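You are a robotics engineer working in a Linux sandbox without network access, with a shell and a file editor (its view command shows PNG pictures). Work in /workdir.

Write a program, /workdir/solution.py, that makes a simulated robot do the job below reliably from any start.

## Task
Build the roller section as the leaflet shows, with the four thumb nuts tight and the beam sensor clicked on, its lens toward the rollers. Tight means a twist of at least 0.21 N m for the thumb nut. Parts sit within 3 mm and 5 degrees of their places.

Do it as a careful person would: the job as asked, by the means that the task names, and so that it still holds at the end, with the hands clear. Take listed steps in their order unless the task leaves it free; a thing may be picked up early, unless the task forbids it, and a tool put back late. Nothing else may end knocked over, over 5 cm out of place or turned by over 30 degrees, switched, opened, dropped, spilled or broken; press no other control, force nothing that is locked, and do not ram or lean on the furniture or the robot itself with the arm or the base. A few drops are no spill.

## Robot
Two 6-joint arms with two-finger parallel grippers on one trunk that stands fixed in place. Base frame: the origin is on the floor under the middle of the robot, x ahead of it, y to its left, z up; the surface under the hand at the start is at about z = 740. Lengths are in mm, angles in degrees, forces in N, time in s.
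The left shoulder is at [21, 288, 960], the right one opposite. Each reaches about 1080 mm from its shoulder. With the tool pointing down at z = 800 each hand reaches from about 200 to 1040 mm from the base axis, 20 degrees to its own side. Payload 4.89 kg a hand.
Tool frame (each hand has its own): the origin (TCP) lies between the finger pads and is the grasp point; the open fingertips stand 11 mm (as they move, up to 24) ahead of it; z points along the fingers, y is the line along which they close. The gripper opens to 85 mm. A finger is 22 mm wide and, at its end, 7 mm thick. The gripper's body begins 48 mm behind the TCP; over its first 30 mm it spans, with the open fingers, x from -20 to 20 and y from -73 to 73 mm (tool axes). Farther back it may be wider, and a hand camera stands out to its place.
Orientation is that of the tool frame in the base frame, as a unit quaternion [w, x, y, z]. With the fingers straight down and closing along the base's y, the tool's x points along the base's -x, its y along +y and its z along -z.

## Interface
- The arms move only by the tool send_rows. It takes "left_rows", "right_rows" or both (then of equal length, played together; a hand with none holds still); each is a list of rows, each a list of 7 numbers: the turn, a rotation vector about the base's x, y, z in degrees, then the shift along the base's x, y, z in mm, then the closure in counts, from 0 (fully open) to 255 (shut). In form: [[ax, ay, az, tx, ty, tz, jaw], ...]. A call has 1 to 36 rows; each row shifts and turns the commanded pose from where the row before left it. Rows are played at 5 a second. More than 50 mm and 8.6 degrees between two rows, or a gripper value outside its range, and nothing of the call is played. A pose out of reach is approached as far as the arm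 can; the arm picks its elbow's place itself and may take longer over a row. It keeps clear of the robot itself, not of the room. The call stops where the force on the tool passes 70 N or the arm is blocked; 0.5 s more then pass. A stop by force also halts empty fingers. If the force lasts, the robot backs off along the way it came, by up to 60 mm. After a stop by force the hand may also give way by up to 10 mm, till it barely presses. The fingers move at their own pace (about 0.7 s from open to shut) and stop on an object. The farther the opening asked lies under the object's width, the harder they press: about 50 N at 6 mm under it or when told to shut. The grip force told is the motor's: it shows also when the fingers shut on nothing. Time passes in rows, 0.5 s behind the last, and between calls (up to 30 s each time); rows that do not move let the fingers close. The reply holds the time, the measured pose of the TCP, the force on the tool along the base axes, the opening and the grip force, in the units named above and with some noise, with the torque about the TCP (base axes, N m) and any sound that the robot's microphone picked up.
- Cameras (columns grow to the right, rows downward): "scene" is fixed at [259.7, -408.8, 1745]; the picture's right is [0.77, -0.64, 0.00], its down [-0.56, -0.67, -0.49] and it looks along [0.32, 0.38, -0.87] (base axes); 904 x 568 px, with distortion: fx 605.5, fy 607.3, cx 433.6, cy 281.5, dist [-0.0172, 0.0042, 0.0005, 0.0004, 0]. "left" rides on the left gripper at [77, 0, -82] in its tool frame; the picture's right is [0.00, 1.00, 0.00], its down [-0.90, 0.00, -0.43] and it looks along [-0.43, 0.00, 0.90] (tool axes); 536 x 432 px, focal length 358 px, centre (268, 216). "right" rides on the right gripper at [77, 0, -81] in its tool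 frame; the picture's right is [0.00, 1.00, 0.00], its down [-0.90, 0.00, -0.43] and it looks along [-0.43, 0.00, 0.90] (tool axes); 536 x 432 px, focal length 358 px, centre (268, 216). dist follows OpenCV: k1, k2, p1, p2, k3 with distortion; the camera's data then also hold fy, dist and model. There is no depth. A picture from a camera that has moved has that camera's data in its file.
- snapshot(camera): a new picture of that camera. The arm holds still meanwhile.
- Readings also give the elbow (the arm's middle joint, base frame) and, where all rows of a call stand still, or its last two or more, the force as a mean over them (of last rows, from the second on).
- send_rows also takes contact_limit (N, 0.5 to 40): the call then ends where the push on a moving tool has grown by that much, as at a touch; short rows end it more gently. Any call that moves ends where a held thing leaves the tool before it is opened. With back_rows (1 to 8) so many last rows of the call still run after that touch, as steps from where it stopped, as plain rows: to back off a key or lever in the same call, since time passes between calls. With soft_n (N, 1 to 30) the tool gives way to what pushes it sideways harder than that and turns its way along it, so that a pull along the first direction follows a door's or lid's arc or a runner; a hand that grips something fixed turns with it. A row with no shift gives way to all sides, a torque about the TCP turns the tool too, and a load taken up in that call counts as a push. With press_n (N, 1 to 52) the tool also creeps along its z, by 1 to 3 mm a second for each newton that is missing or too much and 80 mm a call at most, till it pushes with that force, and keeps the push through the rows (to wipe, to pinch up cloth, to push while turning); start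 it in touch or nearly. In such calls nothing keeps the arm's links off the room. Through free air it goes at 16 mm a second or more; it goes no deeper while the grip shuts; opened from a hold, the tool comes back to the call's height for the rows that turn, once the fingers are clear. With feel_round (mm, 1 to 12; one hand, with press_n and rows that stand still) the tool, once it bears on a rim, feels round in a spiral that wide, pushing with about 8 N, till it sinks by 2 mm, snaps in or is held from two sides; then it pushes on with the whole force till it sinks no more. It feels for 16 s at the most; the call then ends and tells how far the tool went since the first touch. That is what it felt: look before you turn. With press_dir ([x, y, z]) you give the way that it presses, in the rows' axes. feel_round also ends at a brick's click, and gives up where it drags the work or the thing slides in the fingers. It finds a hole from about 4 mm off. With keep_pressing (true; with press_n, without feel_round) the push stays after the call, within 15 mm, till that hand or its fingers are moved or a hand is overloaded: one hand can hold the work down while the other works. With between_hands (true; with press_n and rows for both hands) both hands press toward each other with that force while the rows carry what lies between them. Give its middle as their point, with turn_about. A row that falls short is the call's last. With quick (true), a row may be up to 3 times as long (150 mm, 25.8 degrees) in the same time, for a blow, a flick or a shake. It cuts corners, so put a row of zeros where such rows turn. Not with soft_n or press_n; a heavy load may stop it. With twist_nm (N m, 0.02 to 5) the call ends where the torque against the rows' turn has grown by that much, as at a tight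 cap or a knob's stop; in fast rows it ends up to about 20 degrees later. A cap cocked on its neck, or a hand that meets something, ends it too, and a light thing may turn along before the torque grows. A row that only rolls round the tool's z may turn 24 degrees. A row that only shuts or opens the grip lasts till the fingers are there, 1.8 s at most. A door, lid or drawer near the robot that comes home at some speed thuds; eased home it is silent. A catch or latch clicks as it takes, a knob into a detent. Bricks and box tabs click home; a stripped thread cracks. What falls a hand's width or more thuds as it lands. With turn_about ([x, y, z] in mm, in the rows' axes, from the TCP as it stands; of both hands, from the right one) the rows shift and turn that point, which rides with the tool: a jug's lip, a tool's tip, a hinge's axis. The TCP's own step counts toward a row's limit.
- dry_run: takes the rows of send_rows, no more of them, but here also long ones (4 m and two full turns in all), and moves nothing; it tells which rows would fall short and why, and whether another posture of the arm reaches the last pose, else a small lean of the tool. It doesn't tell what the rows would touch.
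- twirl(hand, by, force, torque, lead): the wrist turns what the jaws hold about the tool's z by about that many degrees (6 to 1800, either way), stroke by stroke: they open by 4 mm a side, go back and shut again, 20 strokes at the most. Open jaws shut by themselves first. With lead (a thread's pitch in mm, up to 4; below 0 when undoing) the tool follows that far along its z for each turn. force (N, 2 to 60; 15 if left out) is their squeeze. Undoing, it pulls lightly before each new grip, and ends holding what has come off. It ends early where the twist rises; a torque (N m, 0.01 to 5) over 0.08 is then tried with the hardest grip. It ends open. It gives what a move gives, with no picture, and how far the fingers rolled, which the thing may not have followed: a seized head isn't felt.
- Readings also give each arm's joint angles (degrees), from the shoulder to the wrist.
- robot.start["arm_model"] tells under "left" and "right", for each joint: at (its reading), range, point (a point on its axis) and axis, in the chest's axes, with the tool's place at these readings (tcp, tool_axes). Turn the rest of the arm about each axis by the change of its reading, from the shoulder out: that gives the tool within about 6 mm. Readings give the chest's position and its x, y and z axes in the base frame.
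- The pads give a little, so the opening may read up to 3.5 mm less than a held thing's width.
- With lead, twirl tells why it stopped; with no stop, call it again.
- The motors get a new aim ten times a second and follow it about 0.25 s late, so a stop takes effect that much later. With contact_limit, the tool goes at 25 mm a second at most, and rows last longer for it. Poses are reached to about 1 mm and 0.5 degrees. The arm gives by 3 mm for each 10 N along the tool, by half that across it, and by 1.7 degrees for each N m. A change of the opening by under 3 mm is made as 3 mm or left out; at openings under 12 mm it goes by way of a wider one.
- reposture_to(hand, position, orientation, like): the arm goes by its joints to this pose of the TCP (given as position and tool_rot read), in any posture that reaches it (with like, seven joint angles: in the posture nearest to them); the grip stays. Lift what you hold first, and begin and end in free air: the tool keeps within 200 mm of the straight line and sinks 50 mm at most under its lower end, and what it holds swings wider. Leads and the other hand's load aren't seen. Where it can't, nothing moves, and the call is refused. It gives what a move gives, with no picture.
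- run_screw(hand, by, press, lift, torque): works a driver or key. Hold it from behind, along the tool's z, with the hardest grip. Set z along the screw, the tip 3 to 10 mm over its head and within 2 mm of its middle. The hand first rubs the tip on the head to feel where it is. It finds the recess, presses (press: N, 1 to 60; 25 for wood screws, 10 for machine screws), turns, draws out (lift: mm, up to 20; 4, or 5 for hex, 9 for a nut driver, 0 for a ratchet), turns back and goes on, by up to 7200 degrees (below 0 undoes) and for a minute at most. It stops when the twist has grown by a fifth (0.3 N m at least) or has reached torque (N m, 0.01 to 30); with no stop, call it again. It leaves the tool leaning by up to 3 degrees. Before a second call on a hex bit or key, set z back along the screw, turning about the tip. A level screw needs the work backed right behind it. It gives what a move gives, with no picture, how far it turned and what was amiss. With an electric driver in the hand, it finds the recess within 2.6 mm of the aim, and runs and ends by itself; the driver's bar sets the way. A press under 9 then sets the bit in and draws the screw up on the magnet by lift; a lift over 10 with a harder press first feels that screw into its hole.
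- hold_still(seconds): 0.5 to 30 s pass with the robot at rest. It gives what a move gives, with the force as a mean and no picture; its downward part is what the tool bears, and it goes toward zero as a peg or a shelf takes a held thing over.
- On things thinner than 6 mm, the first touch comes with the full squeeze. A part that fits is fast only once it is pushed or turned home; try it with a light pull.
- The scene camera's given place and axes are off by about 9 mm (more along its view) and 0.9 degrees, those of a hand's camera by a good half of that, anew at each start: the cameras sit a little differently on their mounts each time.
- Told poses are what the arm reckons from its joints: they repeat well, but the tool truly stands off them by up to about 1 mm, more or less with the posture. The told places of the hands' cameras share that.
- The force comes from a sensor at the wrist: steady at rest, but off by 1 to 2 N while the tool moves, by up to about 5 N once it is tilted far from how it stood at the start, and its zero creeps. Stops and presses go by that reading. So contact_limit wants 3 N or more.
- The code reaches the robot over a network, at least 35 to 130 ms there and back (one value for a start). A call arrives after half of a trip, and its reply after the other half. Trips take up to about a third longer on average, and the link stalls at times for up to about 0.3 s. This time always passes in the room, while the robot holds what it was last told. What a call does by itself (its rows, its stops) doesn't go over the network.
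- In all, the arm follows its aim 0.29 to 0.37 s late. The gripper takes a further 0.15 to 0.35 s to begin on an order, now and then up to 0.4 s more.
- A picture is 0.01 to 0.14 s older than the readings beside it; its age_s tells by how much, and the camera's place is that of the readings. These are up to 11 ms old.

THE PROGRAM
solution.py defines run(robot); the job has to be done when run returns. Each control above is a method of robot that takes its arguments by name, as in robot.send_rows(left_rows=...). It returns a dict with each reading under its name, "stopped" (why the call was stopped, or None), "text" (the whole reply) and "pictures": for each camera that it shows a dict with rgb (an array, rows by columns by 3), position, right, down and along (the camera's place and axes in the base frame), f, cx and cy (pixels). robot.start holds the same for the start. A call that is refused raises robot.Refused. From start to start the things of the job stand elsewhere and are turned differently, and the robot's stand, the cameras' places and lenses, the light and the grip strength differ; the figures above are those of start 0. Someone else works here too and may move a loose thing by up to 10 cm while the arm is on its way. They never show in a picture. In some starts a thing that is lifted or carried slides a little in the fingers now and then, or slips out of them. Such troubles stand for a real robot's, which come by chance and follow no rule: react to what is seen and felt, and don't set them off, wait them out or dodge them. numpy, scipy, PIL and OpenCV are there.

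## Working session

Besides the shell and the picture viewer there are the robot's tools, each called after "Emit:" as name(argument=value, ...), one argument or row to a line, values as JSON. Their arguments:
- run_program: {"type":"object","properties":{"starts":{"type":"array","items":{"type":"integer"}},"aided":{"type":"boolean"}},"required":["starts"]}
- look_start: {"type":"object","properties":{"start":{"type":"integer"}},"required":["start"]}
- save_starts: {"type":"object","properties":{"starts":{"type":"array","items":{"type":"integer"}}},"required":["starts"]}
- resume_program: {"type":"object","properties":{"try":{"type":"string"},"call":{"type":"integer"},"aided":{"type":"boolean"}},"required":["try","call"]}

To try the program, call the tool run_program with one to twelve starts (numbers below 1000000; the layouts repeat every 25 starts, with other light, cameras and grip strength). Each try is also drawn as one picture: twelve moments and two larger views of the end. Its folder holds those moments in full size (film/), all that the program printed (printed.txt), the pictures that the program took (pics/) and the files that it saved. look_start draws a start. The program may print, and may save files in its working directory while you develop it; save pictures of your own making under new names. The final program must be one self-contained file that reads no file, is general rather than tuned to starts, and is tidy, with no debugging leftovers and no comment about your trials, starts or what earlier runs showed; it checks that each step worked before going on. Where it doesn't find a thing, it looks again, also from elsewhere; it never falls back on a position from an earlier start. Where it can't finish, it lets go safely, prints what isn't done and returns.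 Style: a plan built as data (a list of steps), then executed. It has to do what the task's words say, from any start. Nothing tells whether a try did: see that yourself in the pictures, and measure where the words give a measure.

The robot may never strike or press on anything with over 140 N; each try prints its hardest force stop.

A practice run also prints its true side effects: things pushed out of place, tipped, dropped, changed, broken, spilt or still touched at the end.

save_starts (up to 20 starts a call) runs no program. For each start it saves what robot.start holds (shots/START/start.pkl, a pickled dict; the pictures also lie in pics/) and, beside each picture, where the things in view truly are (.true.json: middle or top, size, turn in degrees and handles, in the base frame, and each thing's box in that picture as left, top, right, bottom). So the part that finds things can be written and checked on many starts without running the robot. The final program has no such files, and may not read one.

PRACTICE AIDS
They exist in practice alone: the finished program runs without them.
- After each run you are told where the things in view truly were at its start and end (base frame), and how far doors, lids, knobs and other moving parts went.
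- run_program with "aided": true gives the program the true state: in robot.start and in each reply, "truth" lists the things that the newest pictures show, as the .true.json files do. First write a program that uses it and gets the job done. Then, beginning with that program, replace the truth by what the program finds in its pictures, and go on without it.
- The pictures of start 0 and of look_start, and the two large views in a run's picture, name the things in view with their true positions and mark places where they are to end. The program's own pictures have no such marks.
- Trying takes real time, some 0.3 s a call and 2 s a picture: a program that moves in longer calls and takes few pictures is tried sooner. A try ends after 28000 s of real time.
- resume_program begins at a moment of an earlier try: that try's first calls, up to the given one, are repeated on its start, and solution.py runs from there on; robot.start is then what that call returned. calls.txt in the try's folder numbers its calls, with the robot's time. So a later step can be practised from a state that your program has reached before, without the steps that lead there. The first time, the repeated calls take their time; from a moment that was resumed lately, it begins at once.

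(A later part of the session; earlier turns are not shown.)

Emit:
run_program(
  starts=[45,46,47,48,49,70,26,27],
  aided=true,
)

```text
start 45: the program ran to its end; ended at 653 s after 261 calls; force stops 0; side effects: none; picture: runs/037_start45/film.png
truly, at the start (base frame, mm): roller frame middle [873.0, 78.0, 787.0], turned -93.0 degrees; lane roller middle [830.0, 414.0, 764.0], turned -88.0 degrees; lane roller middle [886.0, 415.0, 764.0], turned -88.0 degrees; lane roller middle [1032.0, 460.0, 752.0], turned -117.0 degrees; lane roller middle [774.0, 412.0, 764.0], turned -88.0 degrees; lane roller middle [840.0, -233.0, 757.0], turned 147.0 degrees; brake roller middle [1073.0, -160.0, 752.0], turned -90.0 degrees; lane roller middle [994.0, -232.0, 752.0], turned -93.0 degrees; lane roller middle [731.0, -411.0, 752.0], turned -23.0 degrees; keeper bar middle [729.0, 292.0, 744.0], turned -89.0 degrees; guide rail middle [654.0, 253.0, 754.0], turned 79.0 degrees; keeper bar middle [724.0, -76.0, 744.0], turned -88.0 degrees; guide rail middle [675.0, -156.0, 754.0], turned -90.0 degrees; end stop middle [1054.0, 106.0, 768.0], turned 165.0 degrees; thumb nut middle [650.0, 467.0, 748.0], turned 92.0 degrees; thumb nut middle [705.0, 601.0, 748.0], turned 5.0 degrees
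truly, at the end (base frame, mm): roller frame middle [873.0, 78.0, 787.0], turned -93.0 degrees; lane roller middle [878.0, 183.0, 776.0], turned 177.0 degrees; lane roller middle [880.0, 225.0, 776.0], turned 177.0 degrees; lane roller middle [868.0, -26.0, 776.0], turned 177.0 degrees; lane roller middle [876.0, 141.0, 776.0], turned 177.0 degrees; lane roller middle [875.0, 100.0, 776.0], turned 177.0 degrees; brake roller middle [870.0, 15.0, 776.0], turned 177.0 degrees; lane roller middle [866.0, -68.0, 776.0], turned 177.0 degrees; lane roller middle [873.0, 58.0, 776.0], turned -3.0 degrees; keeper bar middle [729.0, 292.0, 744.0], turned -89.0 degrees; guide rail middle [654.0, 253.0, 754.0], turned 79.0 degrees; keeper bar middle [724.0, -76.0, 744.0], turned -88.0 degrees; guide rail middle [675.0, -156.0, 754.0], turned -90.0 degrees; end stop middle [631.0, -24.0, 768.0], turned 180.0 degrees; thumb nut middle [650.0, 467.0, 748.0], turned 92.0 degrees; thumb nut middle [705.0, 601.0, 748.0], turned 5.0 degrees

start 46: the program ran to its end; ended at 3053 s after 1155 calls; force stops 0; side effects: none; picture: runs/037_start46/film.png
truly, at the start (base frame, mm): roller frame middle [821.0, -7.0, 787.0], turned -88.0 degrees; lane roller middle [797.0, 295.0, 764.0], turned -90.0 degrees; lane roller middle [979.0, 338.0, 755.0], turned 178.0 degrees; lane roller middle [1033.0, 242.0, 752.0], turned -172.0 degrees; lane roller middle [597.0, 299.0, 752.0], turned -117.0 degrees; lane roller middle [733.0, -329.0, 764.0], turned -91.0 degrees; brake roller middle [1007.0, -350.0, 752.0], turned -69.0 degrees; lane roller middle [845.0, -332.0, 764.0], turned -91.0 degrees; lane roller middle [702.0, -485.0, 752.0], turned 165.0 degrees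; keeper bar middle [673.0, 108.0, 744.0], turned -89.0 degrees; guide rail middle [616.0, 20.0, 754.0], turned 85.0 degrees; keeper bar middle [613.0, -389.0, 744.0], turned 85.0 degrees; guide rail middle [565.0, -231.0, 754.0], turned -90.0 degrees; end stop middle [1001.0, -118.0, 768.0], turned 2.0 degrees; thumb nut middle [641.0, 456.0, 748.0], turned 50.0 degrees; thumb nut middle [857.0, 449.0, 748.0], turned 139.0 degrees
truly, at the end (base frame, mm): roller frame middle [821.0, -7.0, 787.0], turned -88.0 degrees; lane roller middle [816.0, 140.0, 776.0], turned -178.0 degrees; lane roller middle [824.0, -112.0, 776.0], turned -178.0 degrees; lane roller middle [826.0, -154.0, 776.0], turned -178.0 degrees; lane roller middle [817.0, 98.0, 776.0], turned -178.0 degrees; lane roller middle [820.0, 14.0, 776.0], turned 2.0 degrees; brake roller middle [822.0, -70.0, 776.0], turned 2.0 degrees; lane roller middle [818.0, 56.0, 776.0], turned 2.0 degrees; lane roller middle [821.0, -28.0, 776.0], turned -178.0 degrees; keeper bar middle [905.0, -4.0, 790.0], turned -88.0 degrees; guide rail middle [906.0, -4.0, 808.0], turned 92.0 degrees; keeper bar middle [736.0, -10.0, 790.0], turned -88.0 degrees; guide rail middle [736.0, -10.0, 808.0], turned -88.0 degrees; end stop middle [1001.0, -118.0, 768.0], turned 2.0 degrees; thumb nut middle [711.0, 123.0, 753.0], turned -34.0 degrees; thumb nut middle [901.0, 122.0, 836.0], turned 114.0 degrees

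start 47: the program ran to its end; ended at 2088 s after 873 calls; force stops 0; side effects: none; picture: runs/037_start47/film.png
truly, at the start (base frame, mm): roller frame middle [775.0, 125.0, 787.0], turned -90.0 degrees; lane roller middle [740.0, 448.0, 764.0], turned -92.0 degrees; lane roller middle [700.0, 592.0, 752.0], turned 165.0 degrees; lane roller middle [909.0, 460.0, 755.0], turned 179.0 degrees; lane roller middle [589.0, 241.0, 752.0], turned -90.0 degrees; lane roller middle [623.0, -53.0, 760.0], turned 82.0 degrees; brake roller middle [799.0, -183.0, 764.0], turned -88.0 degrees; lane roller middle [985.0, -132.0, 752.0], turned -168.0 degrees; lane roller middle [634.0, -265.0, 757.0], turned -96.0 degrees; keeper bar middle [623.0, 285.0, 744.0], turned -87.0 degrees; guide rail middle [568.0, 295.0, 754.0], turned -90.0 degrees; keeper bar middle [630.0, -55.0, 744.0], turned -90.0 degrees; guide rail middle [552.0, -53.0, 754.0], turned -93.0 degrees; end stop middle [950.0, 16.0, 768.0], turned 30.0 degrees; thumb nut middle [514.0, 394.0, 748.0], turned 124.0 degrees; thumb nut middle [961.0, 358.0, 748.0], turned -173.0 degrees
truly, at the end (base frame, mm): roller frame middle [775.0, 125.0, 787.0], turned -90.0 degrees; lane roller middle [775.0, 188.0, 776.0], turned 180.0 degrees; lane roller middle [775.0, 272.0, 776.0], turned 180.0 degrees; lane roller middle [775.0, 230.0, 776.0], turned 180.0 degrees; lane roller middle [775.0, -22.0, 776.0], turned 0.0 degrees; lane roller middle [775.0, 146.0, 776.0], turned 180.0 degrees; brake roller middle [775.0, 62.0, 776.0], turned 180.0 degrees; lane roller middle [775.0, 20.0, 776.0], turned 180.0 degrees; lane roller middle [775.0, 104.0, 776.0], turned 180.0 degrees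; keeper bar middle [860.0, 125.0, 790.0], turned -90.0 degrees; guide rail middle [859.0, 125.0, 808.0], turned -90.0 degrees; keeper bar middle [691.0, 126.0, 790.0], turned -90.0 degrees; guide rail middle [691.0, 125.0, 808.0], turned -90.0 degrees; end stop middle [774.0, -49.0, 784.0], turned 90.0 degrees; thumb nut middle [691.0, 251.0, 836.0], turned 112.0 degrees; thumb nut middle [860.0, 251.0, 836.0], turned -158.0 degrees

start 48: the program ran to its end; ended at 2505 s after 1073 calls; force stops 0; side effects: none; picture: runs/037_start48/film.png
truly, at the start (base frame, mm): roller frame middle [762.0, 58.0, 787.0], turned -92.0 degrees; lane roller middle [707.0, 404.0, 757.0], turned -117.0 degrees; lane roller middle [967.0, 309.0, 752.0], turned -106.0 degrees; lane roller middle [959.0, 454.0, 755.0], turned -180.0 degrees; lane roller middle [545.0, 520.0, 752.0], turned 92.0 degrees; lane roller middle [772.0, -291.0, 764.0], turned -86.0 degrees; brake roller middle [828.0, -288.0, 764.0], turned -86.0 degrees; lane roller middle [884.0, -284.0, 764.0], turned -86.0 degrees; lane roller middle [716.0, -294.0, 764.0], turned -86.0 degrees; keeper bar middle [630.0, 255.0, 744.0], turned -90.0 degrees; guide rail middle [593.0, 377.0, 754.0], turned 88.0 degrees; keeper bar middle [619.0, -130.0, 744.0], turned -90.0 degrees; guide rail middle [568.0, -75.0, 754.0], turned -86.0 degrees; end stop middle [958.0, -161.0, 768.0], turned 6.0 degrees; thumb nut middle [540.0, 353.0, 748.0], turned 150.0 degrees; thumb nut middle [780.0, 593.0, 748.0], turned -32.0 degrees
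truly, at the end (base frame, mm): roller frame middle [762.0, 58.0, 787.0], turned -92.0 degrees; lane roller middle [767.0, 163.0, 776.0], turned 177.0 degrees; lane roller middle [758.0, -47.0, 776.0], turned 178.0 degrees; lane roller middle [769.0, 205.0, 776.0], turned 178.0 degrees; lane roller middle [765.0, 121.0, 776.0], turned -3.0 degrees; lane roller middle [763.0, 80.0, 776.0], turned -3.0 degrees; brake roller middle [756.0, -88.0, 776.0], turned -2.0 degrees; lane roller middle [760.0, -5.0, 776.0], turned -2.0 degrees; lane roller middle [761.0, 38.0, 776.0], turned -2.0 degrees; keeper bar middle [677.0, 61.0, 790.0], turned -92.0 degrees; guide rail middle [846.0, 55.0, 808.0], turned -92.0 degrees; keeper bar middle [846.0, 55.0, 790.0], turned -93.0 degrees; guide rail middle [677.0, 62.0, 808.0], turned -92.0 degrees; end stop middle [754.0, -116.0, 784.0], turned 87.0 degrees; thumb nut middle [683.0, 188.0, 836.0], turned 154.0 degrees; thumb nut middle [852.0, 180.0, 836.0], turned -70.0 degrees

start 49: the program ran to its end; ended at 1828 s after 811 calls; force stops 0; side effects: none; picture: runs/037_start49/film.png
truly, at the start (base frame, mm): roller frame middle [821.0, 22.0, 787.0], turned -90.0 degrees; lane roller middle [788.0, 343.0, 764.0], turned -86.0 degrees; lane roller middle [843.0, 346.0, 764.0], turned -86.0 degrees; lane roller middle [899.0, 350.0, 764.0], turned -86.0 degrees; lane roller middle [951.0, 250.0, 752.0], turned 87.0 degrees; lane roller middle [796.0, -294.0, 764.0], turned -87.0 degrees; brake roller middle [852.0, -291.0, 764.0], turned -87.0 degrees; lane roller middle [960.0, -286.0, 752.0], turned -92.0 degrees; lane roller middle [728.0, -263.0, 757.0], turned -62.0 degrees; keeper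 bar middle [660.0, 176.0, 744.0], turned -88.0 degrees; guide rail middle [620.0, 205.0, 754.0], turned -90.0 degrees; keeper bar middle [671.0, -161.0, 744.0], turned -87.0 degrees; guide rail middle [588.0, -142.0, 754.0], turned -92.0 degrees; end stop middle [1003.0, -91.0, 768.0], turned 27.0 degrees; thumb nut middle [665.0, 385.0, 748.0], turned 129.0 degrees; thumb nut middle [598.0, 459.0, 748.0], turned 140.0 degrees
truly, at the end (base frame, mm): roller frame middle [821.0, 22.0, 787.0], turned -90.0 degrees; lane roller middle [821.0, 127.0, 776.0], turned 180.0 degrees; lane roller middle [823.0, 169.0, 776.0], turned 179.0 degrees; lane roller middle [823.0, 85.0, 776.0], turned -1.0 degrees; lane roller middle [821.0, -125.0, 776.0], turned 180.0 degrees; lane roller middle [822.0, 43.0, 776.0], turned 0.0 degrees; brake roller middle [820.0, -41.0, 776.0], turned 0.0 degrees; lane roller middle [821.0, -83.0, 776.0], turned 180.0 degrees; lane roller middle [821.0, 1.0, 776.0], turned 179.0 degrees; keeper bar middle [906.0, 21.0, 790.0], turned 90.0 degrees; guide rail middle [905.0, 21.0, 808.0], turned -90.0 degrees; keeper bar middle [737.0, 22.0, 790.0], turned -91.0 degrees; guide rail middle [737.0, 22.0, 808.0], turned -90.0 degrees; end stop middle [821.0, -152.0, 784.0], turned -90.0 degrees; thumb nut middle [906.0, 147.0, 836.0], turned 113.0 degrees; thumb nut middle [737.0, 148.0, 836.0], turned 112.0 degrees

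start 70: the program ran to its end; ended at 632 s after 258 calls; force stops 0; side effects: none; picture: runs/037_start70/film.png
truly, at the start (base frame, mm): roller frame middle [873.0, 78.0, 787.0], turned -93.0 degrees; lane roller middle [830.0, 414.0, 764.0], turned -88.0 degrees; lane roller middle [886.0, 415.0, 764.0], turned -88.0 degrees; lane roller middle [1032.0, 460.0, 752.0], turned -117.0 degrees; lane roller middle [774.0, 412.0, 764.0], turned -88.0 degrees; lane roller middle [840.0, -233.0, 757.0], turned 147.0 degrees; brake roller middle [1073.0, -160.0, 752.0], turned -90.0 degrees; lane roller middle [994.0, -232.0, 752.0], turned -93.0 degrees; lane roller middle [731.0, -411.0, 752.0], turned -23.0 degrees; keeper bar middle [729.0, 292.0, 744.0], turned -89.0 degrees; guide rail middle [654.0, 253.0, 754.0], turned 79.0 degrees; keeper bar middle [724.0, -76.0, 744.0], turned -88.0 degrees; guide rail middle [675.0, -156.0, 754.0], turned -90.0 degrees; end stop middle [1054.0, 106.0, 768.0], turned 165.0 degrees; thumb nut middle [650.0, 467.0, 748.0], turned 92.0 degrees; thumb nut middle [705.0, 601.0, 748.0], turned 5.0 degrees
truly, at the end (base frame, mm): roller frame middle [873.0, 78.0, 787.0], turned -93.0 degrees; lane roller middle [880.0, 225.0, 776.0], turned 177.0 degrees; lane roller middle [878.0, 184.0, 776.0], turned 177.0 degrees; lane roller middle [869.0, -26.0, 776.0], turned 177.0 degrees; lane roller middle [876.0, 141.0, 776.0], turned 177.0 degrees; lane roller middle [874.0, 99.0, 776.0], turned -3.0 degrees; brake roller middle [871.0, 15.0, 776.0], turned 177.0 degrees; lane roller middle [866.0, -69.0, 776.0], turned 177.0 degrees; lane roller middle [872.0, 58.0, 776.0], turned -3.0 degrees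; keeper bar middle [729.0, 292.0, 744.0], turned -89.0 degrees; guide rail middle [654.0, 253.0, 754.0], turned 79.0 degrees; keeper bar middle [724.0, -76.0, 744.0], turned -88.0 degrees; guide rail middle [675.0, -156.0, 754.0], turned -90.0 degrees; end stop middle [629.0, -24.0, 768.0], turned 180.0 degrees; thumb nut middle [650.0, 467.0, 748.0], turned 92.0 degrees; thumb nut middle [705.0, 601.0, 748.0], turned 5.0 degrees

start 26: the program ran to its end; ended at 1492 s after 709 calls; force stops 0; side effects: none; picture: runs/037_start26/film.png
truly, at the start (base frame, mm): roller frame middle [712.0, -35.0, 787.0], turned -87.0 degrees; lane roller middle [709.0, 311.0, 764.0], turned -93.0 degrees; lane roller middle [765.0, 307.0, 764.0], turned -93.0 degrees; lane roller middle [895.0, 340.0, 752.0], turned 101.0 degrees; lane roller middle [653.0, 314.0, 764.0], turned -93.0 degrees; lane roller middle [697.0, -345.0, 764.0], turned -90.0 degrees; brake roller middle [753.0, -345.0, 764.0], turned -90.0 degrees; lane roller middle [910.0, -332.0, 752.0], turned -55.0 degrees; lane roller middle [632.0, -501.0, 752.0], turned -27.0 degrees; keeper bar middle [572.0, 184.0, 744.0], turned -89.0 degrees; guide rail middle [527.0, 135.0, 754.0], turned -92.0 degrees; keeper bar middle [570.0, -159.0, 744.0], turned -92.0 degrees; guide rail middle [486.0, -136.0, 754.0], turned -91.0 degrees; end stop middle [929.0, -58.0, 768.0], turned -178.0 degrees; thumb nut middle [563.0, 414.0, 748.0], turned 84.0 degrees; thumb nut middle [496.0, 350.0, 748.0], turned -125.0 degrees
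truly, at the end (base frame, mm): roller frame middle [711.0, -35.0, 787.0], turned -87.0 degrees; lane roller middle [708.0, 28.0, 776.0], turned -177.0 degrees; lane roller middle [718.0, -182.0, 776.0], turned -177.0 degrees; lane roller middle [706.0, 70.0, 776.0], turned -177.0 degrees; lane roller middle [704.0, 112.0, 776.0], turned -177.0 degrees; lane roller middle [711.0, -14.0, 776.0], turned 3.0 degrees; brake roller middle [715.0, -98.0, 776.0], turned 3.0 degrees; lane roller middle [713.0, -56.0, 776.0], turned 3.0 degrees; lane roller middle [717.0, -139.0, 776.0], turned 3.0 degrees; keeper bar middle [627.0, -38.0, 790.0], turned -87.0 degrees; guide rail middle [627.0, -40.0, 808.0], turned -88.0 degrees; keeper bar middle [796.0, -31.0, 790.0], turned -87.0 degrees; guide rail middle [796.0, -31.0, 808.0], turned -87.0 degrees; end stop middle [719.0, -209.0, 784.0], turned 93.0 degrees; thumb nut middle [621.0, 87.0, 830.0], turned 43.0 degrees; thumb nut middle [790.0, 95.0, 836.0], turned -155.0 degrees

start 27: the program ran to its end; ended at 1547 s after 691 calls; force stops 0; side effects: none; picture: runs/037_start27/film.png
truly, at the start (base frame, mm): roller frame middle [765.0, 85.0, 787.0], turned -90.0 degrees; lane roller middle [917.0, 432.0, 752.0], turned 100.0 degrees; lane roller middle [711.0, 531.0, 752.0], turned 170.0 degrees; lane roller middle [855.0, 395.0, 764.0], turned -88.0 degrees; lane roller middle [639.0, 104.0, 759.0], turned -87.0 degrees; lane roller middle [811.0, -224.0, 764.0], turned -94.0 degrees; brake roller middle [867.0, -228.0, 764.0], turned -94.0 degrees; lane roller middle [1011.0, -230.0, 752.0], turned -116.0 degrees; lane roller middle [755.0, -220.0, 764.0], turned -94.0 degrees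; keeper bar middle [628.0, 282.0, 744.0], turned -89.0 degrees; guide rail middle [560.0, 270.0, 754.0], turned 100.0 degrees; keeper bar middle [623.0, -175.0, 744.0], turned -91.0 degrees; guide rail middle [535.0, -67.0, 754.0], turned 81.0 degrees; end stop middle [976.0, 77.0, 768.0], turned 175.0 degrees; thumb nut middle [557.0, 558.0, 748.0], turned 17.0 degrees; thumb nut middle [574.0, 471.0, 748.0], turned -63.0 degrees
truly, at the end (base frame, mm): roller frame middle [765.0, 85.0, 787.0], turned -90.0 degrees; lane roller middle [767.0, 232.0, 776.0], turned -1.0 degrees; lane roller middle [766.0, 148.0, 776.0], turned -1.0 degrees; lane roller middle [766.0, 190.0, 776.0], turned 180.0 degrees; lane roller middle [765.0, 106.0, 776.0], turned -1.0 degrees; lane roller middle [765.0, -20.0, 776.0], turned 179.0 degrees; brake roller middle [765.0, 22.0, 776.0], turned 180.0 degrees; lane roller middle [764.0, -62.0, 776.0], turned 180.0 degrees; lane roller middle [764.0, 64.0, 776.0], turned -1.0 degrees; keeper bar middle [849.0, 84.0, 790.0], turned -91.0 degrees; guide rail middle [849.0, 84.0, 808.0], turned 90.0 degrees; keeper bar middle [681.0, 85.0, 790.0], turned -90.0 degrees; guide rail middle [680.0, 86.0, 808.0], turned 90.0 degrees; end stop middle [763.0, -88.0, 784.0], turned 90.0 degrees; thumb nut middle [680.0, -40.0, 836.0], turned -68.0 degrees; thumb nut middle [851.0, 211.0, 836.0], turned -68.0 degrees
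```

```bash
cd /workdir/dev; for s in 45 70 26 27 47 49 48 46; do echo "== $s"; ./lg 037_start$s | grep "DROPPED\|RESULT\|PRINT\|^END\|Traceback\|^DRAG" | cut -c1-150; done
```

```text
== 45
DRAG #148 brake roller [1074. -160.  753.] by [-20.  -0.   0.] right tool [1066. -160.  790.] [ 0.67  0.01 -0.74] cost37
DRAG #160 brake roller [1064. -160.  752.] by [-20.  -0.   0.] right tool [1056. -160.  790.] [ 0.67  0.   -0.74] cost35
DRAG #172 brake roller [1054. -160.  752.] by [-20.  -0.   0.] right tool [1046. -160.  790.] [ 0.67  0.   -0.74] cost32
DRAG #184 brake roller [1044. -160.  752.] by [-20.  -0.   0.] right tool [1036. -160.  790.] [ 0.67  0.   -0.74] cost32
PRINT The roller section is built.
END real 986 cpu 181 Thu Dec 31 19:41:37 2026 MB 258
== 70
DRAG #146 brake roller [1073. -159.  752.] by [-20.  -0.   0.] right tool [1065. -159.  790.] [ 0.67  0.   -0.74] cost36
DRAG #158 brake roller [1063. -159.  753.] by [-20.  -0.   0.] right tool [1055. -159.  790.] [ 0.67  0.   -0.74] cost34
DRAG #170 brake roller [1054. -159.  753.] by [-20.  -0.   0.] right tool [1046. -159.  790.] [ 0.67  0.   -0.74] cost32
PRINT The roller section is built.
END real 974 cpu 164 Thu Dec 31 19:41:37 2026 MB 259
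== 26
DROPPED lane roller row 14 of 19 at [677.  65. 872.]
PRINT lane roller in slot 2: forced drop
RESULT lane roller in slot 2 194s
DROPPED guide rail row 10 of 13 at [771. -84. 882.]
PRINT far guide rail: forced drop
RESULT far guide rail 147s
DROPPED thumb nut row 8 of 10 at [622.  86. 886.]
PRINT near left thumb nut: forced drop
RESULT near left thumb nut 126s
PRINT near left thumb nut tight: 0.59 N m
DROPPED end stop row 6 of 19 at [ 827. -134.  927.]
PRINT end stop: forced drop
RESULT end stop 106s
DROPPED beam sensor row 8 of 18 at [758. 205. 816.]
PRINT beam sensor: forced drop
RESULT beam sensor 214s
PRINT The roller section is built.
END real 2332 cpu 236 Thu Dec 31 19:42:10 2026 MB 272
== 27
DROPPED lane roller row 12 of 18 at [729. 108. 844.]
PRINT lane roller in slot 4: forced drop
RESULT lane roller in slot 4 159s
DROPPED guide rail row 9 of 11 at [653.  33. 882.]
PRINT near guide rail: forced drop
RESULT near guide rail 209s
DROPPED thumb nut row 9 of 11 at [681. 211. 885.]
PRINT near left thumb nut: forced drop
RESULT near left thumb nut 131s
PRINT near left thumb nut tight: 0.51 N m
DROPPED end stop row 7 of 21 at [871.   5. 919.]
PRINT end stop: forced drop
RESULT end stop 119s
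DROPPED beam sensor row 17 of 19 at [569. 270. 802.]
PRINT beam sensor: forced drop
RESULT beam sensor 196s
PRINT The roller section is built.
END real 2333 cpu 254 Thu Dec 31 19:41:32 2026 MB 284
== 47
DROPPED lane roller row 3 of 12 at [799. 334. 856.]
PRINT lane roller in slot 1: forced drop
RESULT lane roller in slot 1 153s
PRINT lane roller in slot 8: the lane roller is not where it was
DROPPED guide rail row 10 of 15 at [831. 178. 918.]
PRINT far guide rail: forced drop
RESULT far guide rail 220s
DROPPED thumb nut row 10 of 12 at [690.  -1. 885.]
PRINT near right thumb nut: forced drop
RESULT near right thumb nut 160s
PRINT near right thumb nut tight: 0.53 N m
DROPPED end stop row 3 of 16 at [887.  28. 920.]
PRINT end stop: forced drop
RESULT end stop 122s
DROPPED beam sensor row 17 of 23 at [610. 275. 814.]
PRINT beam sensor: forced drop
DRAG #727 beam sensor [680. 338. 760.] by [-14. -14.   0.] left tool [680. 338. 804.] [ 0.  0. -1.] cost16
PRINT beam sensor: the fingers do not get round the beam sensor
RESULT beam sensor 529s
PRINT The roller section is built.
END real 3229 cpu 454 Thu Dec 31 19:42:11 2026 MB 282
== 49
DROPPED lane roller row 12 of 18 at [801. -83. 895.]
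PRINT lane roller in slot 7: forced drop
RESULT lane roller in slot 7 147s
DROPPED guide rail row 1 of 11 at [ 627. -141.  848.]
PRINT near guide rail: forced drop
RESULT near guide rail 118s
DROPPED thumb nut row 9 of 11 at [ 905. -105.  885.]
PRINT far right thumb nut: forced drop
RESULT far right thumb nut 377s
PRINT far right thumb nut tight: 0.49 N m
PRINT near right thumb nut: no loose thumb nut is to be seen
DROPPED end stop row 13 of 15 at [ 809. -153.  856.]
PRINT end stop: forced drop
RESULT end stop 77s
DROPPED beam sensor row 6 of 23 at [893. 248. 842.]
PRINT beam sensor: forced drop
RESULT beam sensor 252s
PRINT The roller section is built.
END real 2722 cpu 395 Thu Dec 31 19:42:05 2026 MB 306
== 48
DROPPED lane roller row 1 of 16 at [935. 258. 880.]
PRINT lane roller in slot 4: forced drop
RESULT lane roller in slot 4 360s
PRINT lane roller in slot 8: no loose lane roller is to be seen
PRINT lane roller in slot 8: no loose lane roller is to be seen
PRINT far guide rail: the left hand was stopped on its way: stopped in row 5 (left hand): the held thing left the tool; the commanded pose is now the 
PRINT far guide rail: the guide rail is not between the fingers
DROPPED guide rail row 6 of 10 at [647.  11. 900.]
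PRINT near guide rail: forced drop
RESULT near guide rail 131s
DROPPED thumb nut row 9 of 11 at [672. -64. 885.]
PRINT near right thumb nut: forced drop
RESULT near right thumb nut 120s
PRINT near right thumb nut tight: 0.45 N m
DROPPED end stop row 3 of 20 at [ 900. -156.  855.]
PRINT end stop: forced drop
DRAG #893 end stop [ 983. -161.  749.] by [-45.  -4.   0.] right tool [ 983. -161.  784.] [ 0.42  0.03 -0.91] cost25
RESULT end stop 255s
DROPPED beam sensor row 9 of 18 at [774. 280. 834.]
PRINT beam sensor: forced drop
RESULT beam sensor 245s
PRINT The roller section is built.
END real 3742 cpu 709 Thu Dec 31 19:42:08 2026 MB 300
== 46
DROPPED lane roller row 8 of 16 at [756. 132. 889.]
PRINT lane roller in slot 2: forced drop
RESULT lane roller in slot 2 171s
DROPPED guide rail row 1 of 12 at [ 607. -220.  849.]
PRINT near guide rail: forced drop
RESULT near guide rail 121s
DROPPED thumb nut row 9 of 11 at [732. 118. 886.]
PRINT near left thumb nut: forced drop
RESULT near left thumb nut 366s
PRINT near left thumb nut tight: 0.52 N m
PRINT near right thumb nut: no loose thumb nut is to be seen
PRINT near right thumb nut: no loose thumb nut is to be seen
PRINT near right thumb nut: no loose thumb nut is to be seen
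PRINT near right thumb nut: no loose thumb nut is to be seen
PRINT near right thumb nut: no loose thumb nut is to be seen
PRINT near right thumb nut: no loose thumb nut is to be seen
PRINT near right thumb nut: no loose thumb nut is to be seen
PRINT Not done: near right thumb nut, near right thumb nut tight, end stop, beam sensor, section checked
END real 4470 cpu 1053 Thu Dec 31 19:41:36 2026 MB 306
```

```bash
cd /workdir/dev; ./lg 037_start48 | awk '/STEP.*far keeper/{exit} {print}' | grep -v "settle\|lower\|inhand\| frame \[" | cut -c1-200
```

```text
 anywhere lane roller 16 | [1027.  109.  764.] [ 0. -0.  1.] 0.21 20s
 anywhere lane roller 19 | [1024.  132.  764.] [-0. -0.  1.] 0.21 18s
 anywhere lane roller 37 22s
 orient 37 [0. 0. 0.] 1.35
STEP #80 lane roller in slot 1
MOVE #80 t176 lane roller [958. 454. 757.] -> [768. 205. 776.] seat left 20/0 roll0 cost2 pk0.1 o41 pl0.0 o36
 sight lane  [ 0.61  0.45 -2.23 -0.    0.09  0.04] 0.58
 lies lane  1 True 0.63
STEP #96 lane roller in slot 2
MOVE #96 t229 lane roller [705. 405. 760.] -> [766. 163. 776.] seat left 20/0 roll-0 cost5 pk0.2 o41 pl3.3 o35
 sight lane  [-0.33 -0.49 -2.28  0.    0.05 -0.09] 0.57
 lies lane  1 True 0.56
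STEP #111 lane roller in slot 3
MOVE #111 t254 lane roller [545. 520. 752.] -> [764. 121. 776.] seat left 20/0 roll0 cost5 pk0.3 o41 pl2.9 o32
 sight lane  [-0.17  0.9   0.03 -0.   -0.31 -0.09] 0.58
 lies lane  1 True 0.63
STEP #126 lane roller in slot 4
MOVE #126 t281 lane roller [966. 309. 753.] -> [762.  79. 776.] seat left 29/12 roll0 cost6 pk1.1 o41 pl2.0 o29
 sight lane  [-0.14 -0.26 -0.03  0.   -0.04 -0.08] 0.57
DROPPED lane roller row 1 of 16 at [935. 258. 880.]
! carry forced drop
PRINT lane roller in slot 4: forced drop
 anywhere lane roller 10 | [964. 309. 753.] [-0.  0.  1.] 0.63 | [763. 204. 814.] [-0.1  0.   1. ] 0.22 11s
 anywhere lane roller 14 | [965. 309. 752.] [0. 0. 1.] 0.60 | [1026.   82.  755.] [ 0. -0.  1.] 0.23 12s
 anywhere lane roller 14 | [1024.   82.  764.] [-0. -0.  1.] 0.27 | [763. 204. 814.] [-0.1  0.   1. ] 0.22 20s
 anywhere lane roller 16 | [1023.   75.  764.] [0. 0. 1.] 0.23 | [763. 204. 814.] [-0.1  0.   1. ] 0.22 20s
 anywhere lane roller 20 | [1023.   75.  764.] [0. 0. 1.] 0.23 20s
 anywhere lane roller 38 | [1024.   75.  764.] [ 0. -0.  1.] 0.23 | [ 765. -300.  787.] [-0.1 -0.   1. ] 0.21 24s
 anywhere lane roller 40 | [1035.  -41.  753.] [0. 0. 1.] 0.21 | [ 765. -300.  787.] [-0.1 -0.   1. ] 0.21 24s
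 anywhere lane roller 44 | [1035.  -41.  753.] [0. 0. 1.] 0.21 23s
 orient 44 [0. 0. 0.] 1.55
STEP #229 lane roller in slot 4
MOVE #229 t586 lane roller [ 772. -291.  763.] -> [762.  80. 776.] seat right 20/0 roll0 cost6 pk0.4 o41 pl3.7 o32
 sight lane  [-0.24 -0.21  0.52  0.   -0.19 -0.04] 0.48
 lies lane  1 True 0.50
RESULT lane roller in slot 4 360s
STEP #244 lane roller in slot 5
MOVE #244 t641 lane roller [ 715. -294.  764.] -> [761.  37. 776.] seat right 20/0 roll-0 cost6 pk0.4 o41 pl3.5 o32
 sight lane  [-0.92 -0.57 -1.22 -0.    0.31  0.07] 0.42
 lies lane  1 True 0.51
STEP #259 lane roller in slot 7
MOVE #259 t668 lane roller [965. 309. 752.] -> [757. -47. 776.] seat left 20/0 roll-0 cost4 pk1.3 o41 pl0.7 o36
 sight lane  [-0.01  0.46  0.    0.    0.12 -0.09] 0.50
 lies lane  1 True 0.65
STEP #275 lane roller in slot 8
PRINT lane roller in slot 8: no loose lane roller is to be seen
 anywhere lane roller 10 | [761. 206. 812.] [-0.1 -0.   1. ] 0.22 | [1027.   77.  760.] [-0.  0.  1.] 0.22 17s
 anywhere lane roller 14 | [1027.   77.  760.] [-0.  0.  1.] 0.22 18s
 anywhere lane roller 16 | [1023.   88.  764.] [ 0. -0.  1.] 0.21 17s
 anywhere lane roller 34 | [1033.  -43.  757.] [ 0.1 -0.   1. ] 0.21 22s
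 anywhere lane roller 36 | [760.  40. 752.] [-0. -0.  1.] 0.21 20s
 orient 36 [0. 0. 0.] 1.82
STEP #352 lane roller in slot 8
PRINT lane roller in slot 8: no loose lane roller is to be seen
 anywhere lane roller 10 | [1029.  -42.  759.] [0.1 0.  1. ] 0.23 19s
 anywhere lane roller 12 | [1023.   86.  764.] [ 0. -0.  1.] 0.20 15s
 anywhere lane roller 30 | [ 825. -285.  770.] [ 0. -0.  1.] 0.35 21s
 anywhere lane roller 34 20s
 lies lane  34 False 0.40
 lies lane  4 False 0.32
 anywhere lane roller 34 21s
 orient 34 [0. 0. 0.] 1.22
STEP #435 lane roller in slot 8
MOVE #435 t1115 lane roller [ 827. -286.  767.] -> [754. -88. 776.] seat right 20/0 roll0 cost6 pk0.4 o41 pl3.3 o35
 sight lane  [-0.87 -1.3  -2.35 -0.    0.05  0.09] 0.49
 lies lane  1 True 0.61
STEP #450 brake roller in slot 6
MOVE #450 t1166 brake roller [ 883. -284.  764.] -> [759.  -4. 776.] seat right 20/0 roll0 cost6 pk0.4 o41 pl4.3 o29
 sight brake [-0.55 -0.28  0.31 -0.    0.05  0.1 ] 0.49
 lies brake 1 True 0.49
 lies lane  10 False 0.40
 lies lane  4 True 0.52
 orient 10 [0. 0. 0.] 0.14
```

```bash
cd /workdir/dev; ls; wc -l src/*; cat src/30_view.py
```

```text
build.py
c1.py
c2.py
c3.py
c4.py
d1.py
d10.py
d11.py
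d12.py
d13.py
d2.py
d3.py
d4.py
d5.py
d6.py
d7.py
d8.py
d9.py
dbg.py
dd.sh
ds.py
e1.py
e10.py
e11.py
e12.py
e13.py
e2.py
e3.py
e4.py
e5.py
e7.py
e8.py
e9.py
ed.py
ee.sh
endchk.py
endpics.py
f1.py
f2.py
f3.py
f4.py
f5.py
f6.py
final_A.py
found.pkl
fx1.py
fx10.py
fx11.py
fx12.py
fx13.py
fx14.py
fx15.py
fx16.py
fx2.py
fx3.py
fx4.py
fx5.py
fx6.py
fx7.py
fx8.py
fx9.py
g1.py
g2.py
g3.py
g4.py
geo.py
inhand.pkl
inhand2.pkl
kin.py
lg
lg.sh
lint.py
lp.py
m1.py
m2.py
m3.py
m4.py
m5.py
miss.py
mounts.pkl
p1.py
p2.py
p3.py
p4.py
pp.sh
r1.py
rect.py
resume.py
rp.py
rs.py
s1.py
s2.py
sheet.py
showpics.py
smoke.py
sol.py
src
src_v1
src_v2
src_v3
src_v4
src_v5
t1.py
t2.py
t3.py
t_exec.py
tops.pkl
tr.py
w1.py
w20.pkl
w21.pkl
w22.pkl
w23.pkl
w24.pkl
x1.py
x10.py
x11.py
x12.py
x13.py
x14.py
x15.py
x16.py
x17.py
x18.py
x19.py
x2.py
x3.py
x4.py
x5.py
x6.py
x7.py
x8.py
x9.py
xb2.py
xbase.py
    82 src/10_head.py
   153 src/20_shapes.py
    75 src/25_parts.py
   227 src/30_view.py
   366 src/35_find.py
   194 src/40_hand.py
   459 src/50_plan.py
   216 src/60_cell.py
   374 src/70_work.py
   189 src/80_job.py
  2335 total


# ------------------------------------------------------------------------------------ pictures

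def tip_lead(width):
    """How far the fingertips stand ahead of the TCP at an opening."""
    return float(np.interp(width, (0, 16, 30, 45, 60, 72, 86), (24.0, 23.9, 23.2, 21.5, 18.7, 15.6, 11.0)))


def finger_shadow(width):
    """Boxes in the tool frame that cover all of the gripper that its own camera sees."""
    inner, tip = width / 2, tip_lead(width)
    solids = []
    for side in (-1, 1):
        for half_x, thickness, z in ((11, 8, (-40, 0)), (9, 16, (-45, -12)), (20, 60, (-90, -38))):
            y = sorted((side * inner, side * (inner + thickness)))
            solids.append(box((-half_x, half_x), y, (tip + z[0], tip + z[1]), edged=False))
    return Shape(solids)


# How much a pixel looks like a kind of thing. Its light is 1 and its two tints are 0 on the bare bench.
LOOKS = {
    'bench': lambda light, red, gold: ramp(light, 0.62, 0.75) * ramp(-np.maximum(abs(red), abs(gold)), -0.09, -0.05),
    'frame': lambda light, red, gold: ramp(-red - gold, 0.27, 0.4),
    'tray': lambda light, red, gold: ramp(gold, 0.04, 0.1) * ramp(-gold, -0.4, -0.3) * ramp(-red, -0.3, -0.2),
    'leaflet': lambda light, red, gold: ramp(0.3 * (light - 1) - red - gold, 0.04, 0.14) * ramp(light, 0.8, 0.95),
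    'lane roller': lambda light, red, gold: (ramp(-red - gold, 0.04, 0.12) * ramp(red + gold, -0.45, -0.33)
                                             * ramp(light, 0.5, 0.7)),
    'brake roller': lambda light, red, gold: ramp(red, 0.15, 0.3) * ramp(gold, 0.04, 0.11) * ramp(-gold, -0.4, -0.3),
    'keeper bar': lambda light, red, gold: (ramp(0.3 * (light - 1) - red - gold, 0.06, 0.18) * ramp(light, 0.8, 1)
                                            * ramp(red + gold, -0.4, -0.3)),
    'guide rail': lambda light, red, gold: ramp(gold - 0.8 * red, 0.1, 0.22) * ramp(red, -0.25, -0.15),
    'thumb nut': lambda light, red, gold: (ramp(-light - 2 * (red + gold), -0.75, -0.45)
                                           * ramp(red + gold, -0.45, -0.32)),
    'bright': lambda light, red, gold: ramp(light, 0.7, 1.0),
    'black': lambda light, red, gold: cv2.GaussianBlur(ramp(-light, -0.55, -0.25), (0, 0), 1),
    'end stop': lambda light, red, gold: ramp(red, 0.25, 0.45) * ramp(-gold, -0.14, -0.07),
    'beam sensor': lambda light, red, gold: ramp(-red, 0.16, 0.3) * ramp(gold, -0.12, -0.03),
}


def picture_layer(method):
    """A property that is kept for the few views used last, since it is as large as a picture."""
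    return property(lru_cache(6)(method))


class View:
    """A picture of a hand camera. The camera's pose is the tool's, followed by the hand's mount."""

    def __init__(self, picture, tool, width, hand):
        self.rgb = picture['rgb']
        self.f, self.centre = picture['f'], np.array([picture['cx'], picture['cy']]) - 0.5
        self.size = np.array(self.rgb.shape[1::-1])
        self.tool, self.hand = tool, hand
        self.fingers = Body('fingers', tool, finger_shadow(width))

    @property
    def camera(self):
        return self.tool @ self.hand.mount

    @property
    def eye(self):
        return self.camera[:3, 3]

    def project(self, points):
        local = apply(inverse(self.camera), points)
        return self.f * local[..., :2] / np.maximum(local[..., 2:], 1.0) + self.centre

    def bench_spots(self):
        """Where the rays through the picture's blocks of 4 x 4 pixels meet the bench."""
        pixels = np.stack(np.meshgrid(*(np.arange(1.5, size, 4) for size in self.size)), -1)
        rays = np.dstack([(pixels - self.centre) / self.f, np.ones(pixels.shape[:2])]) @ self.camera[:3, :3].T
        return self.eye + rays * ((TABLE - self.eye[2]) / np.minimum(rays[..., 2:], -1e-3))

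    @cached_property
    def uncovered(self):
        """1 where the fingers are not in the way, else 0."""
        mask = np.ones(self.size[::-1], np.uint8)
        for solid in self.fingers.shape.solids:
            corners = self.project(apply(self.tool, solid.corners)).clip(-1e4, 1e4)
            cv2.fillConvexPoly(mask, cv2.convexHull(corners.astype(np.int32)), 0)
        return cv2.erode(mask, np.ones((13, 13), np.uint8))

    @cached_property
    def bench_colour(self):
        spots, colours = self.bench_spots(), self.smooth[2::4, 2::4]
        r, g, b = np.moveaxis(colours + 1, 2, 0)
        bench = (self.uncovered[2::4, 2::4] > 0) & (abs(spots[..., 0] - 820) < 320) & (abs(spots[..., 1]) < 620)
        beige = bench & (abs(r / g - 1.13) < 0.17) & (abs(b / g - 0.84) < 0.14) & (g > 60)
        return np.median(colours[beige if beige.sum() > 100 else g > 0], 0)

    def steepness(self):
        """A weight for each pixel that falls off quickly as its ray leaves the vertical."""
        weights = unit(self.bench_spots() - self.eye)[..., 2].astype(np.float32) ** 12
        return cv2.resize(weights, tuple(self.size)) * self.uncovered

    @picture_layer
    def smooth(self):
        return cv2.GaussianBlur(self.rgb.astype(np.float32), (0, 0), 0.7)

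    @picture_layer
    def tints(self):
        """Light, red over green and green over blue, all against the colour of the bench."""
        r, g, b = (layer / level for layer, level in zip(cv2.split(self.smooth), self.bench_colour))
        most = np.maximum(np.maximum(r, g), b) + 0.08
        return (r + g + b) / 3, (r - g) / most, (g - b) / most

    @picture_layer
    def grain(self):
        """The direction of the picture's edges, as cosine and sine of twice their angle; 0 where it is plain."""
        root = np.sqrt(self.smooth + 10)
        x, y = (cv2.Sobel(root, -1, *order, scale=1 / 8) for order in ((1, 0), (0, 1)))
        xx, xy, yy = (sum(cv2.split(a * b)) for a, b in ((x, x), (x, y), (y, y)))
        return np.dstack([xx - yy, 2 * xy]) / (xx + yy + 0.4)[..., None]

    @lru_cache(6)
    def likeness(self, kind):
        return cv2.morphologyEx(LOOKS[kind](*self.tints), cv2.MORPH_CLOSE, np.ones((3, 3), np.uint8))

    def shows(self, points, others=(), border=4):
        pixels = self.project(points)
        seen = ((pixels >= border) & (pixels < self.size - 1 - border)).all(1)
        for body, grow in [(self.fingers, 2.0)] + [(other, 1.0) for other in others if other.kind != 'tray']:
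            which = np.flatnonzero(seen)
            seen[which] = ~body.hides(self.eye, points[which], -grow)
        return seen


def sample(image, pixels):
    pixels = pixels.astype(np.float32)
    return cv2.remap(image, pixels[..., 0], pixels[..., 1], cv2.INTER_LINEAR, borderMode=cv2.BORDER_REPLICATE)


class Edges:
    """Points along those edges of a body that a picture should show, to be sought in it.

    Slope tells by how many pixels each moves across its edge per mm. The three ways of seeking
    set by how many pixels it misses the picture's edge, and how clear that edge is (0 to 1).
    """

    def __init__(self, view, body, others=()):
        local, ways, outs = body.shape.outline(apply(inverse(body.pose), view.eye))
        points = apply(body.pose, local)
        pixels = view.project(points)
        along = view.project(apply(body.pose, local + 0.1 * ways)) - pixels
        keep = view.shows(points, others) & (np.linalg.norm(along, axis=1) > 0.02)
        self.view, self.body = view, body
        self.local, self.ways, self.points, self.pixels = local[keep], ways[keep], points[keep], pixels[keep]
        self.outs, self.along = outs[keep] @ body.pose[:3, :3].T, unit(along[keep])
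        self.across = self.along[:, ::-1] * (-1, 1)
        moves = [(view.project(self.points + 0.1 * axis) - self.pixels) / 0.1 for axis in (X, Y, Z)]
        self.slope = np.stack([(move * self.across).sum(1) for move in moves], 1)
        self.miss, self.weight = np.zeros((2, keep.sum()))
        self.counted = np.ones(keep.sum(), bool)
        doubled = (self.along @ (1, 1j)) ** 2
        prevailing = (doubled * doubled.sum().conj()).real > 0
        self.lengthwise = np.abs(self.ways[:, 0]) > 0.7 if body.shape.long else prevailing

    def seek(self, image, reach, strength_of, clear):
        if not self.counted.any():
            return self
        steps = np.arange(-reach - 1.0, reach + 1.01, 0.5)
        lines = self.pixels[:, None] + steps[None, :, None] * self.across[:, None]
        profile = sum(sample(image, lines + s * self.along[:, None]) for s in (-1, 0, 1)) / 3
        strength = strength_of(profile[:, 2:] - profile[:, :-2]) / clear
        peak = (strength[:, 1:-1] >= strength[:, :-2]) & (strength[:, 1:-1] > strength[:, 2:])
        merit = np.minimum(strength[:, 1:-1], 3) * peak * np.exp(-0.8 * (steps[2:-2] / reach) ** 2)
        best = merit.argmax(1) + 1
        before, top, after = (strength[np.arange(len(best)), best + k] for k in (-1, 0, 1))
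        self.miss = steps[best + 1] + 0.25 * np.clip((before - after) / (before - 2 * top + after - 1e-9), -1, 1)
        self.weight = np.clip(top - 0.25, 0, 1) * (merit.max(1) > 0) * self.counted
        return self

    def by_colour(self, reach):
        """Seeks the silhouette where the body's colour ends."""
        outward = np.sign((self.slope * self.outs).sum(1))
        self.counted = outward != 0
        return self.seek(self.view.likeness(self.body.kind), reach, lambda change: -change * outward[:, None], 0.12)

    def by_contrast(self, reach):
        """Seeks the nearest clear edge. Edges that blur into a neighbour are left out."""
        i, j = cKDTree(self.pixels).query_pairs(5.0, output_type='ndarray').T
        gap = np.abs(((self.pixels[i] - self.pixels[j]) * self.across[i]).sum(1))
        close = (gap > 0.6) & (gap < 2.4) & (np.abs((self.along[i] * self.along[j]).sum(1)) > 0.97)
        self.counted[i[close]] = self.counted[j[close]] = False
        return self.seek(self.view.smooth, reach, lambda change: np.linalg.norm(change, axis=2), 16.0)

    def ends(self):
        """For each end of a long body, or for all of a small one: its edge points and its shiny points."""
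        shape = self.body.shape
        for end in (-1, 1) if shape.long else (0,):
            begins = 0.76 * abs(end) * shape.high[0]
            group, shiny = (end * points[:, 0] >= begins for points in (self.local, shape.shiny))
            if group.sum() > 15:
                yield group, shape.shiny[shiny]

    def by_pattern(self, reach):
        """Seeks the pattern of each end as a whole."""
        shifts = np.array(list(itertools.product(range(-reach, reach + 1), repeat=2)))
        for group, shiny in self.ends():
            fits = self.agreement(group, shifts)
            spots = self.view.project(apply(self.body.pose, shiny))
            dullness = ramp(-sample(self.view.tints[0], spots[:, None] + shifts), -1.0, -0.5).mean(0)
            best = (fits - 0.2 * dullness - 0.05 * ((shifts / reach) ** 2).sum(1)).argmax()
            self.miss[group], self.weight[group] = self.across[group] @ shifts[best], ramp(fits[best], 0.1, 0.4)
        return self

    def agreement(self, group, shifts):
        """How well the picture's edges run along those of a group of points, at each shift."""
        u, v = self.across[group].T
        grain = sample(self.view.grain, self.pixels[group, None] + shifts)
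        fits = (grain * np.c_[u * u - v * v, 2 * u * v][:, None]).sum(2)
        lengthwise = self.lengthwise[group]
        return sum(fits[part].sum(0) / (part.sum() + 1) for part in (lengthwise, ~lengthwise)) / 2

    def equations(self, axes, softness):
        """Weighted rows that tie a nudge of the pose 'axes' to the misses."""
        slope, arm = self.slope @ axes[:3, :3], apply(inverse(axes), self.points)
        weight = np.sqrt(self.weight / (1 + (self.miss / softness) ** 2))
        return np.c_[slope, np.radians(np.cross(arm, slope))] * weight[:, None], self.miss * weight


def rounds(way, *reaches):
    return tuple((way, reach) for reach in reaches)


FINE = rounds(Edges.by_contrast, 3, 2, 2)
```

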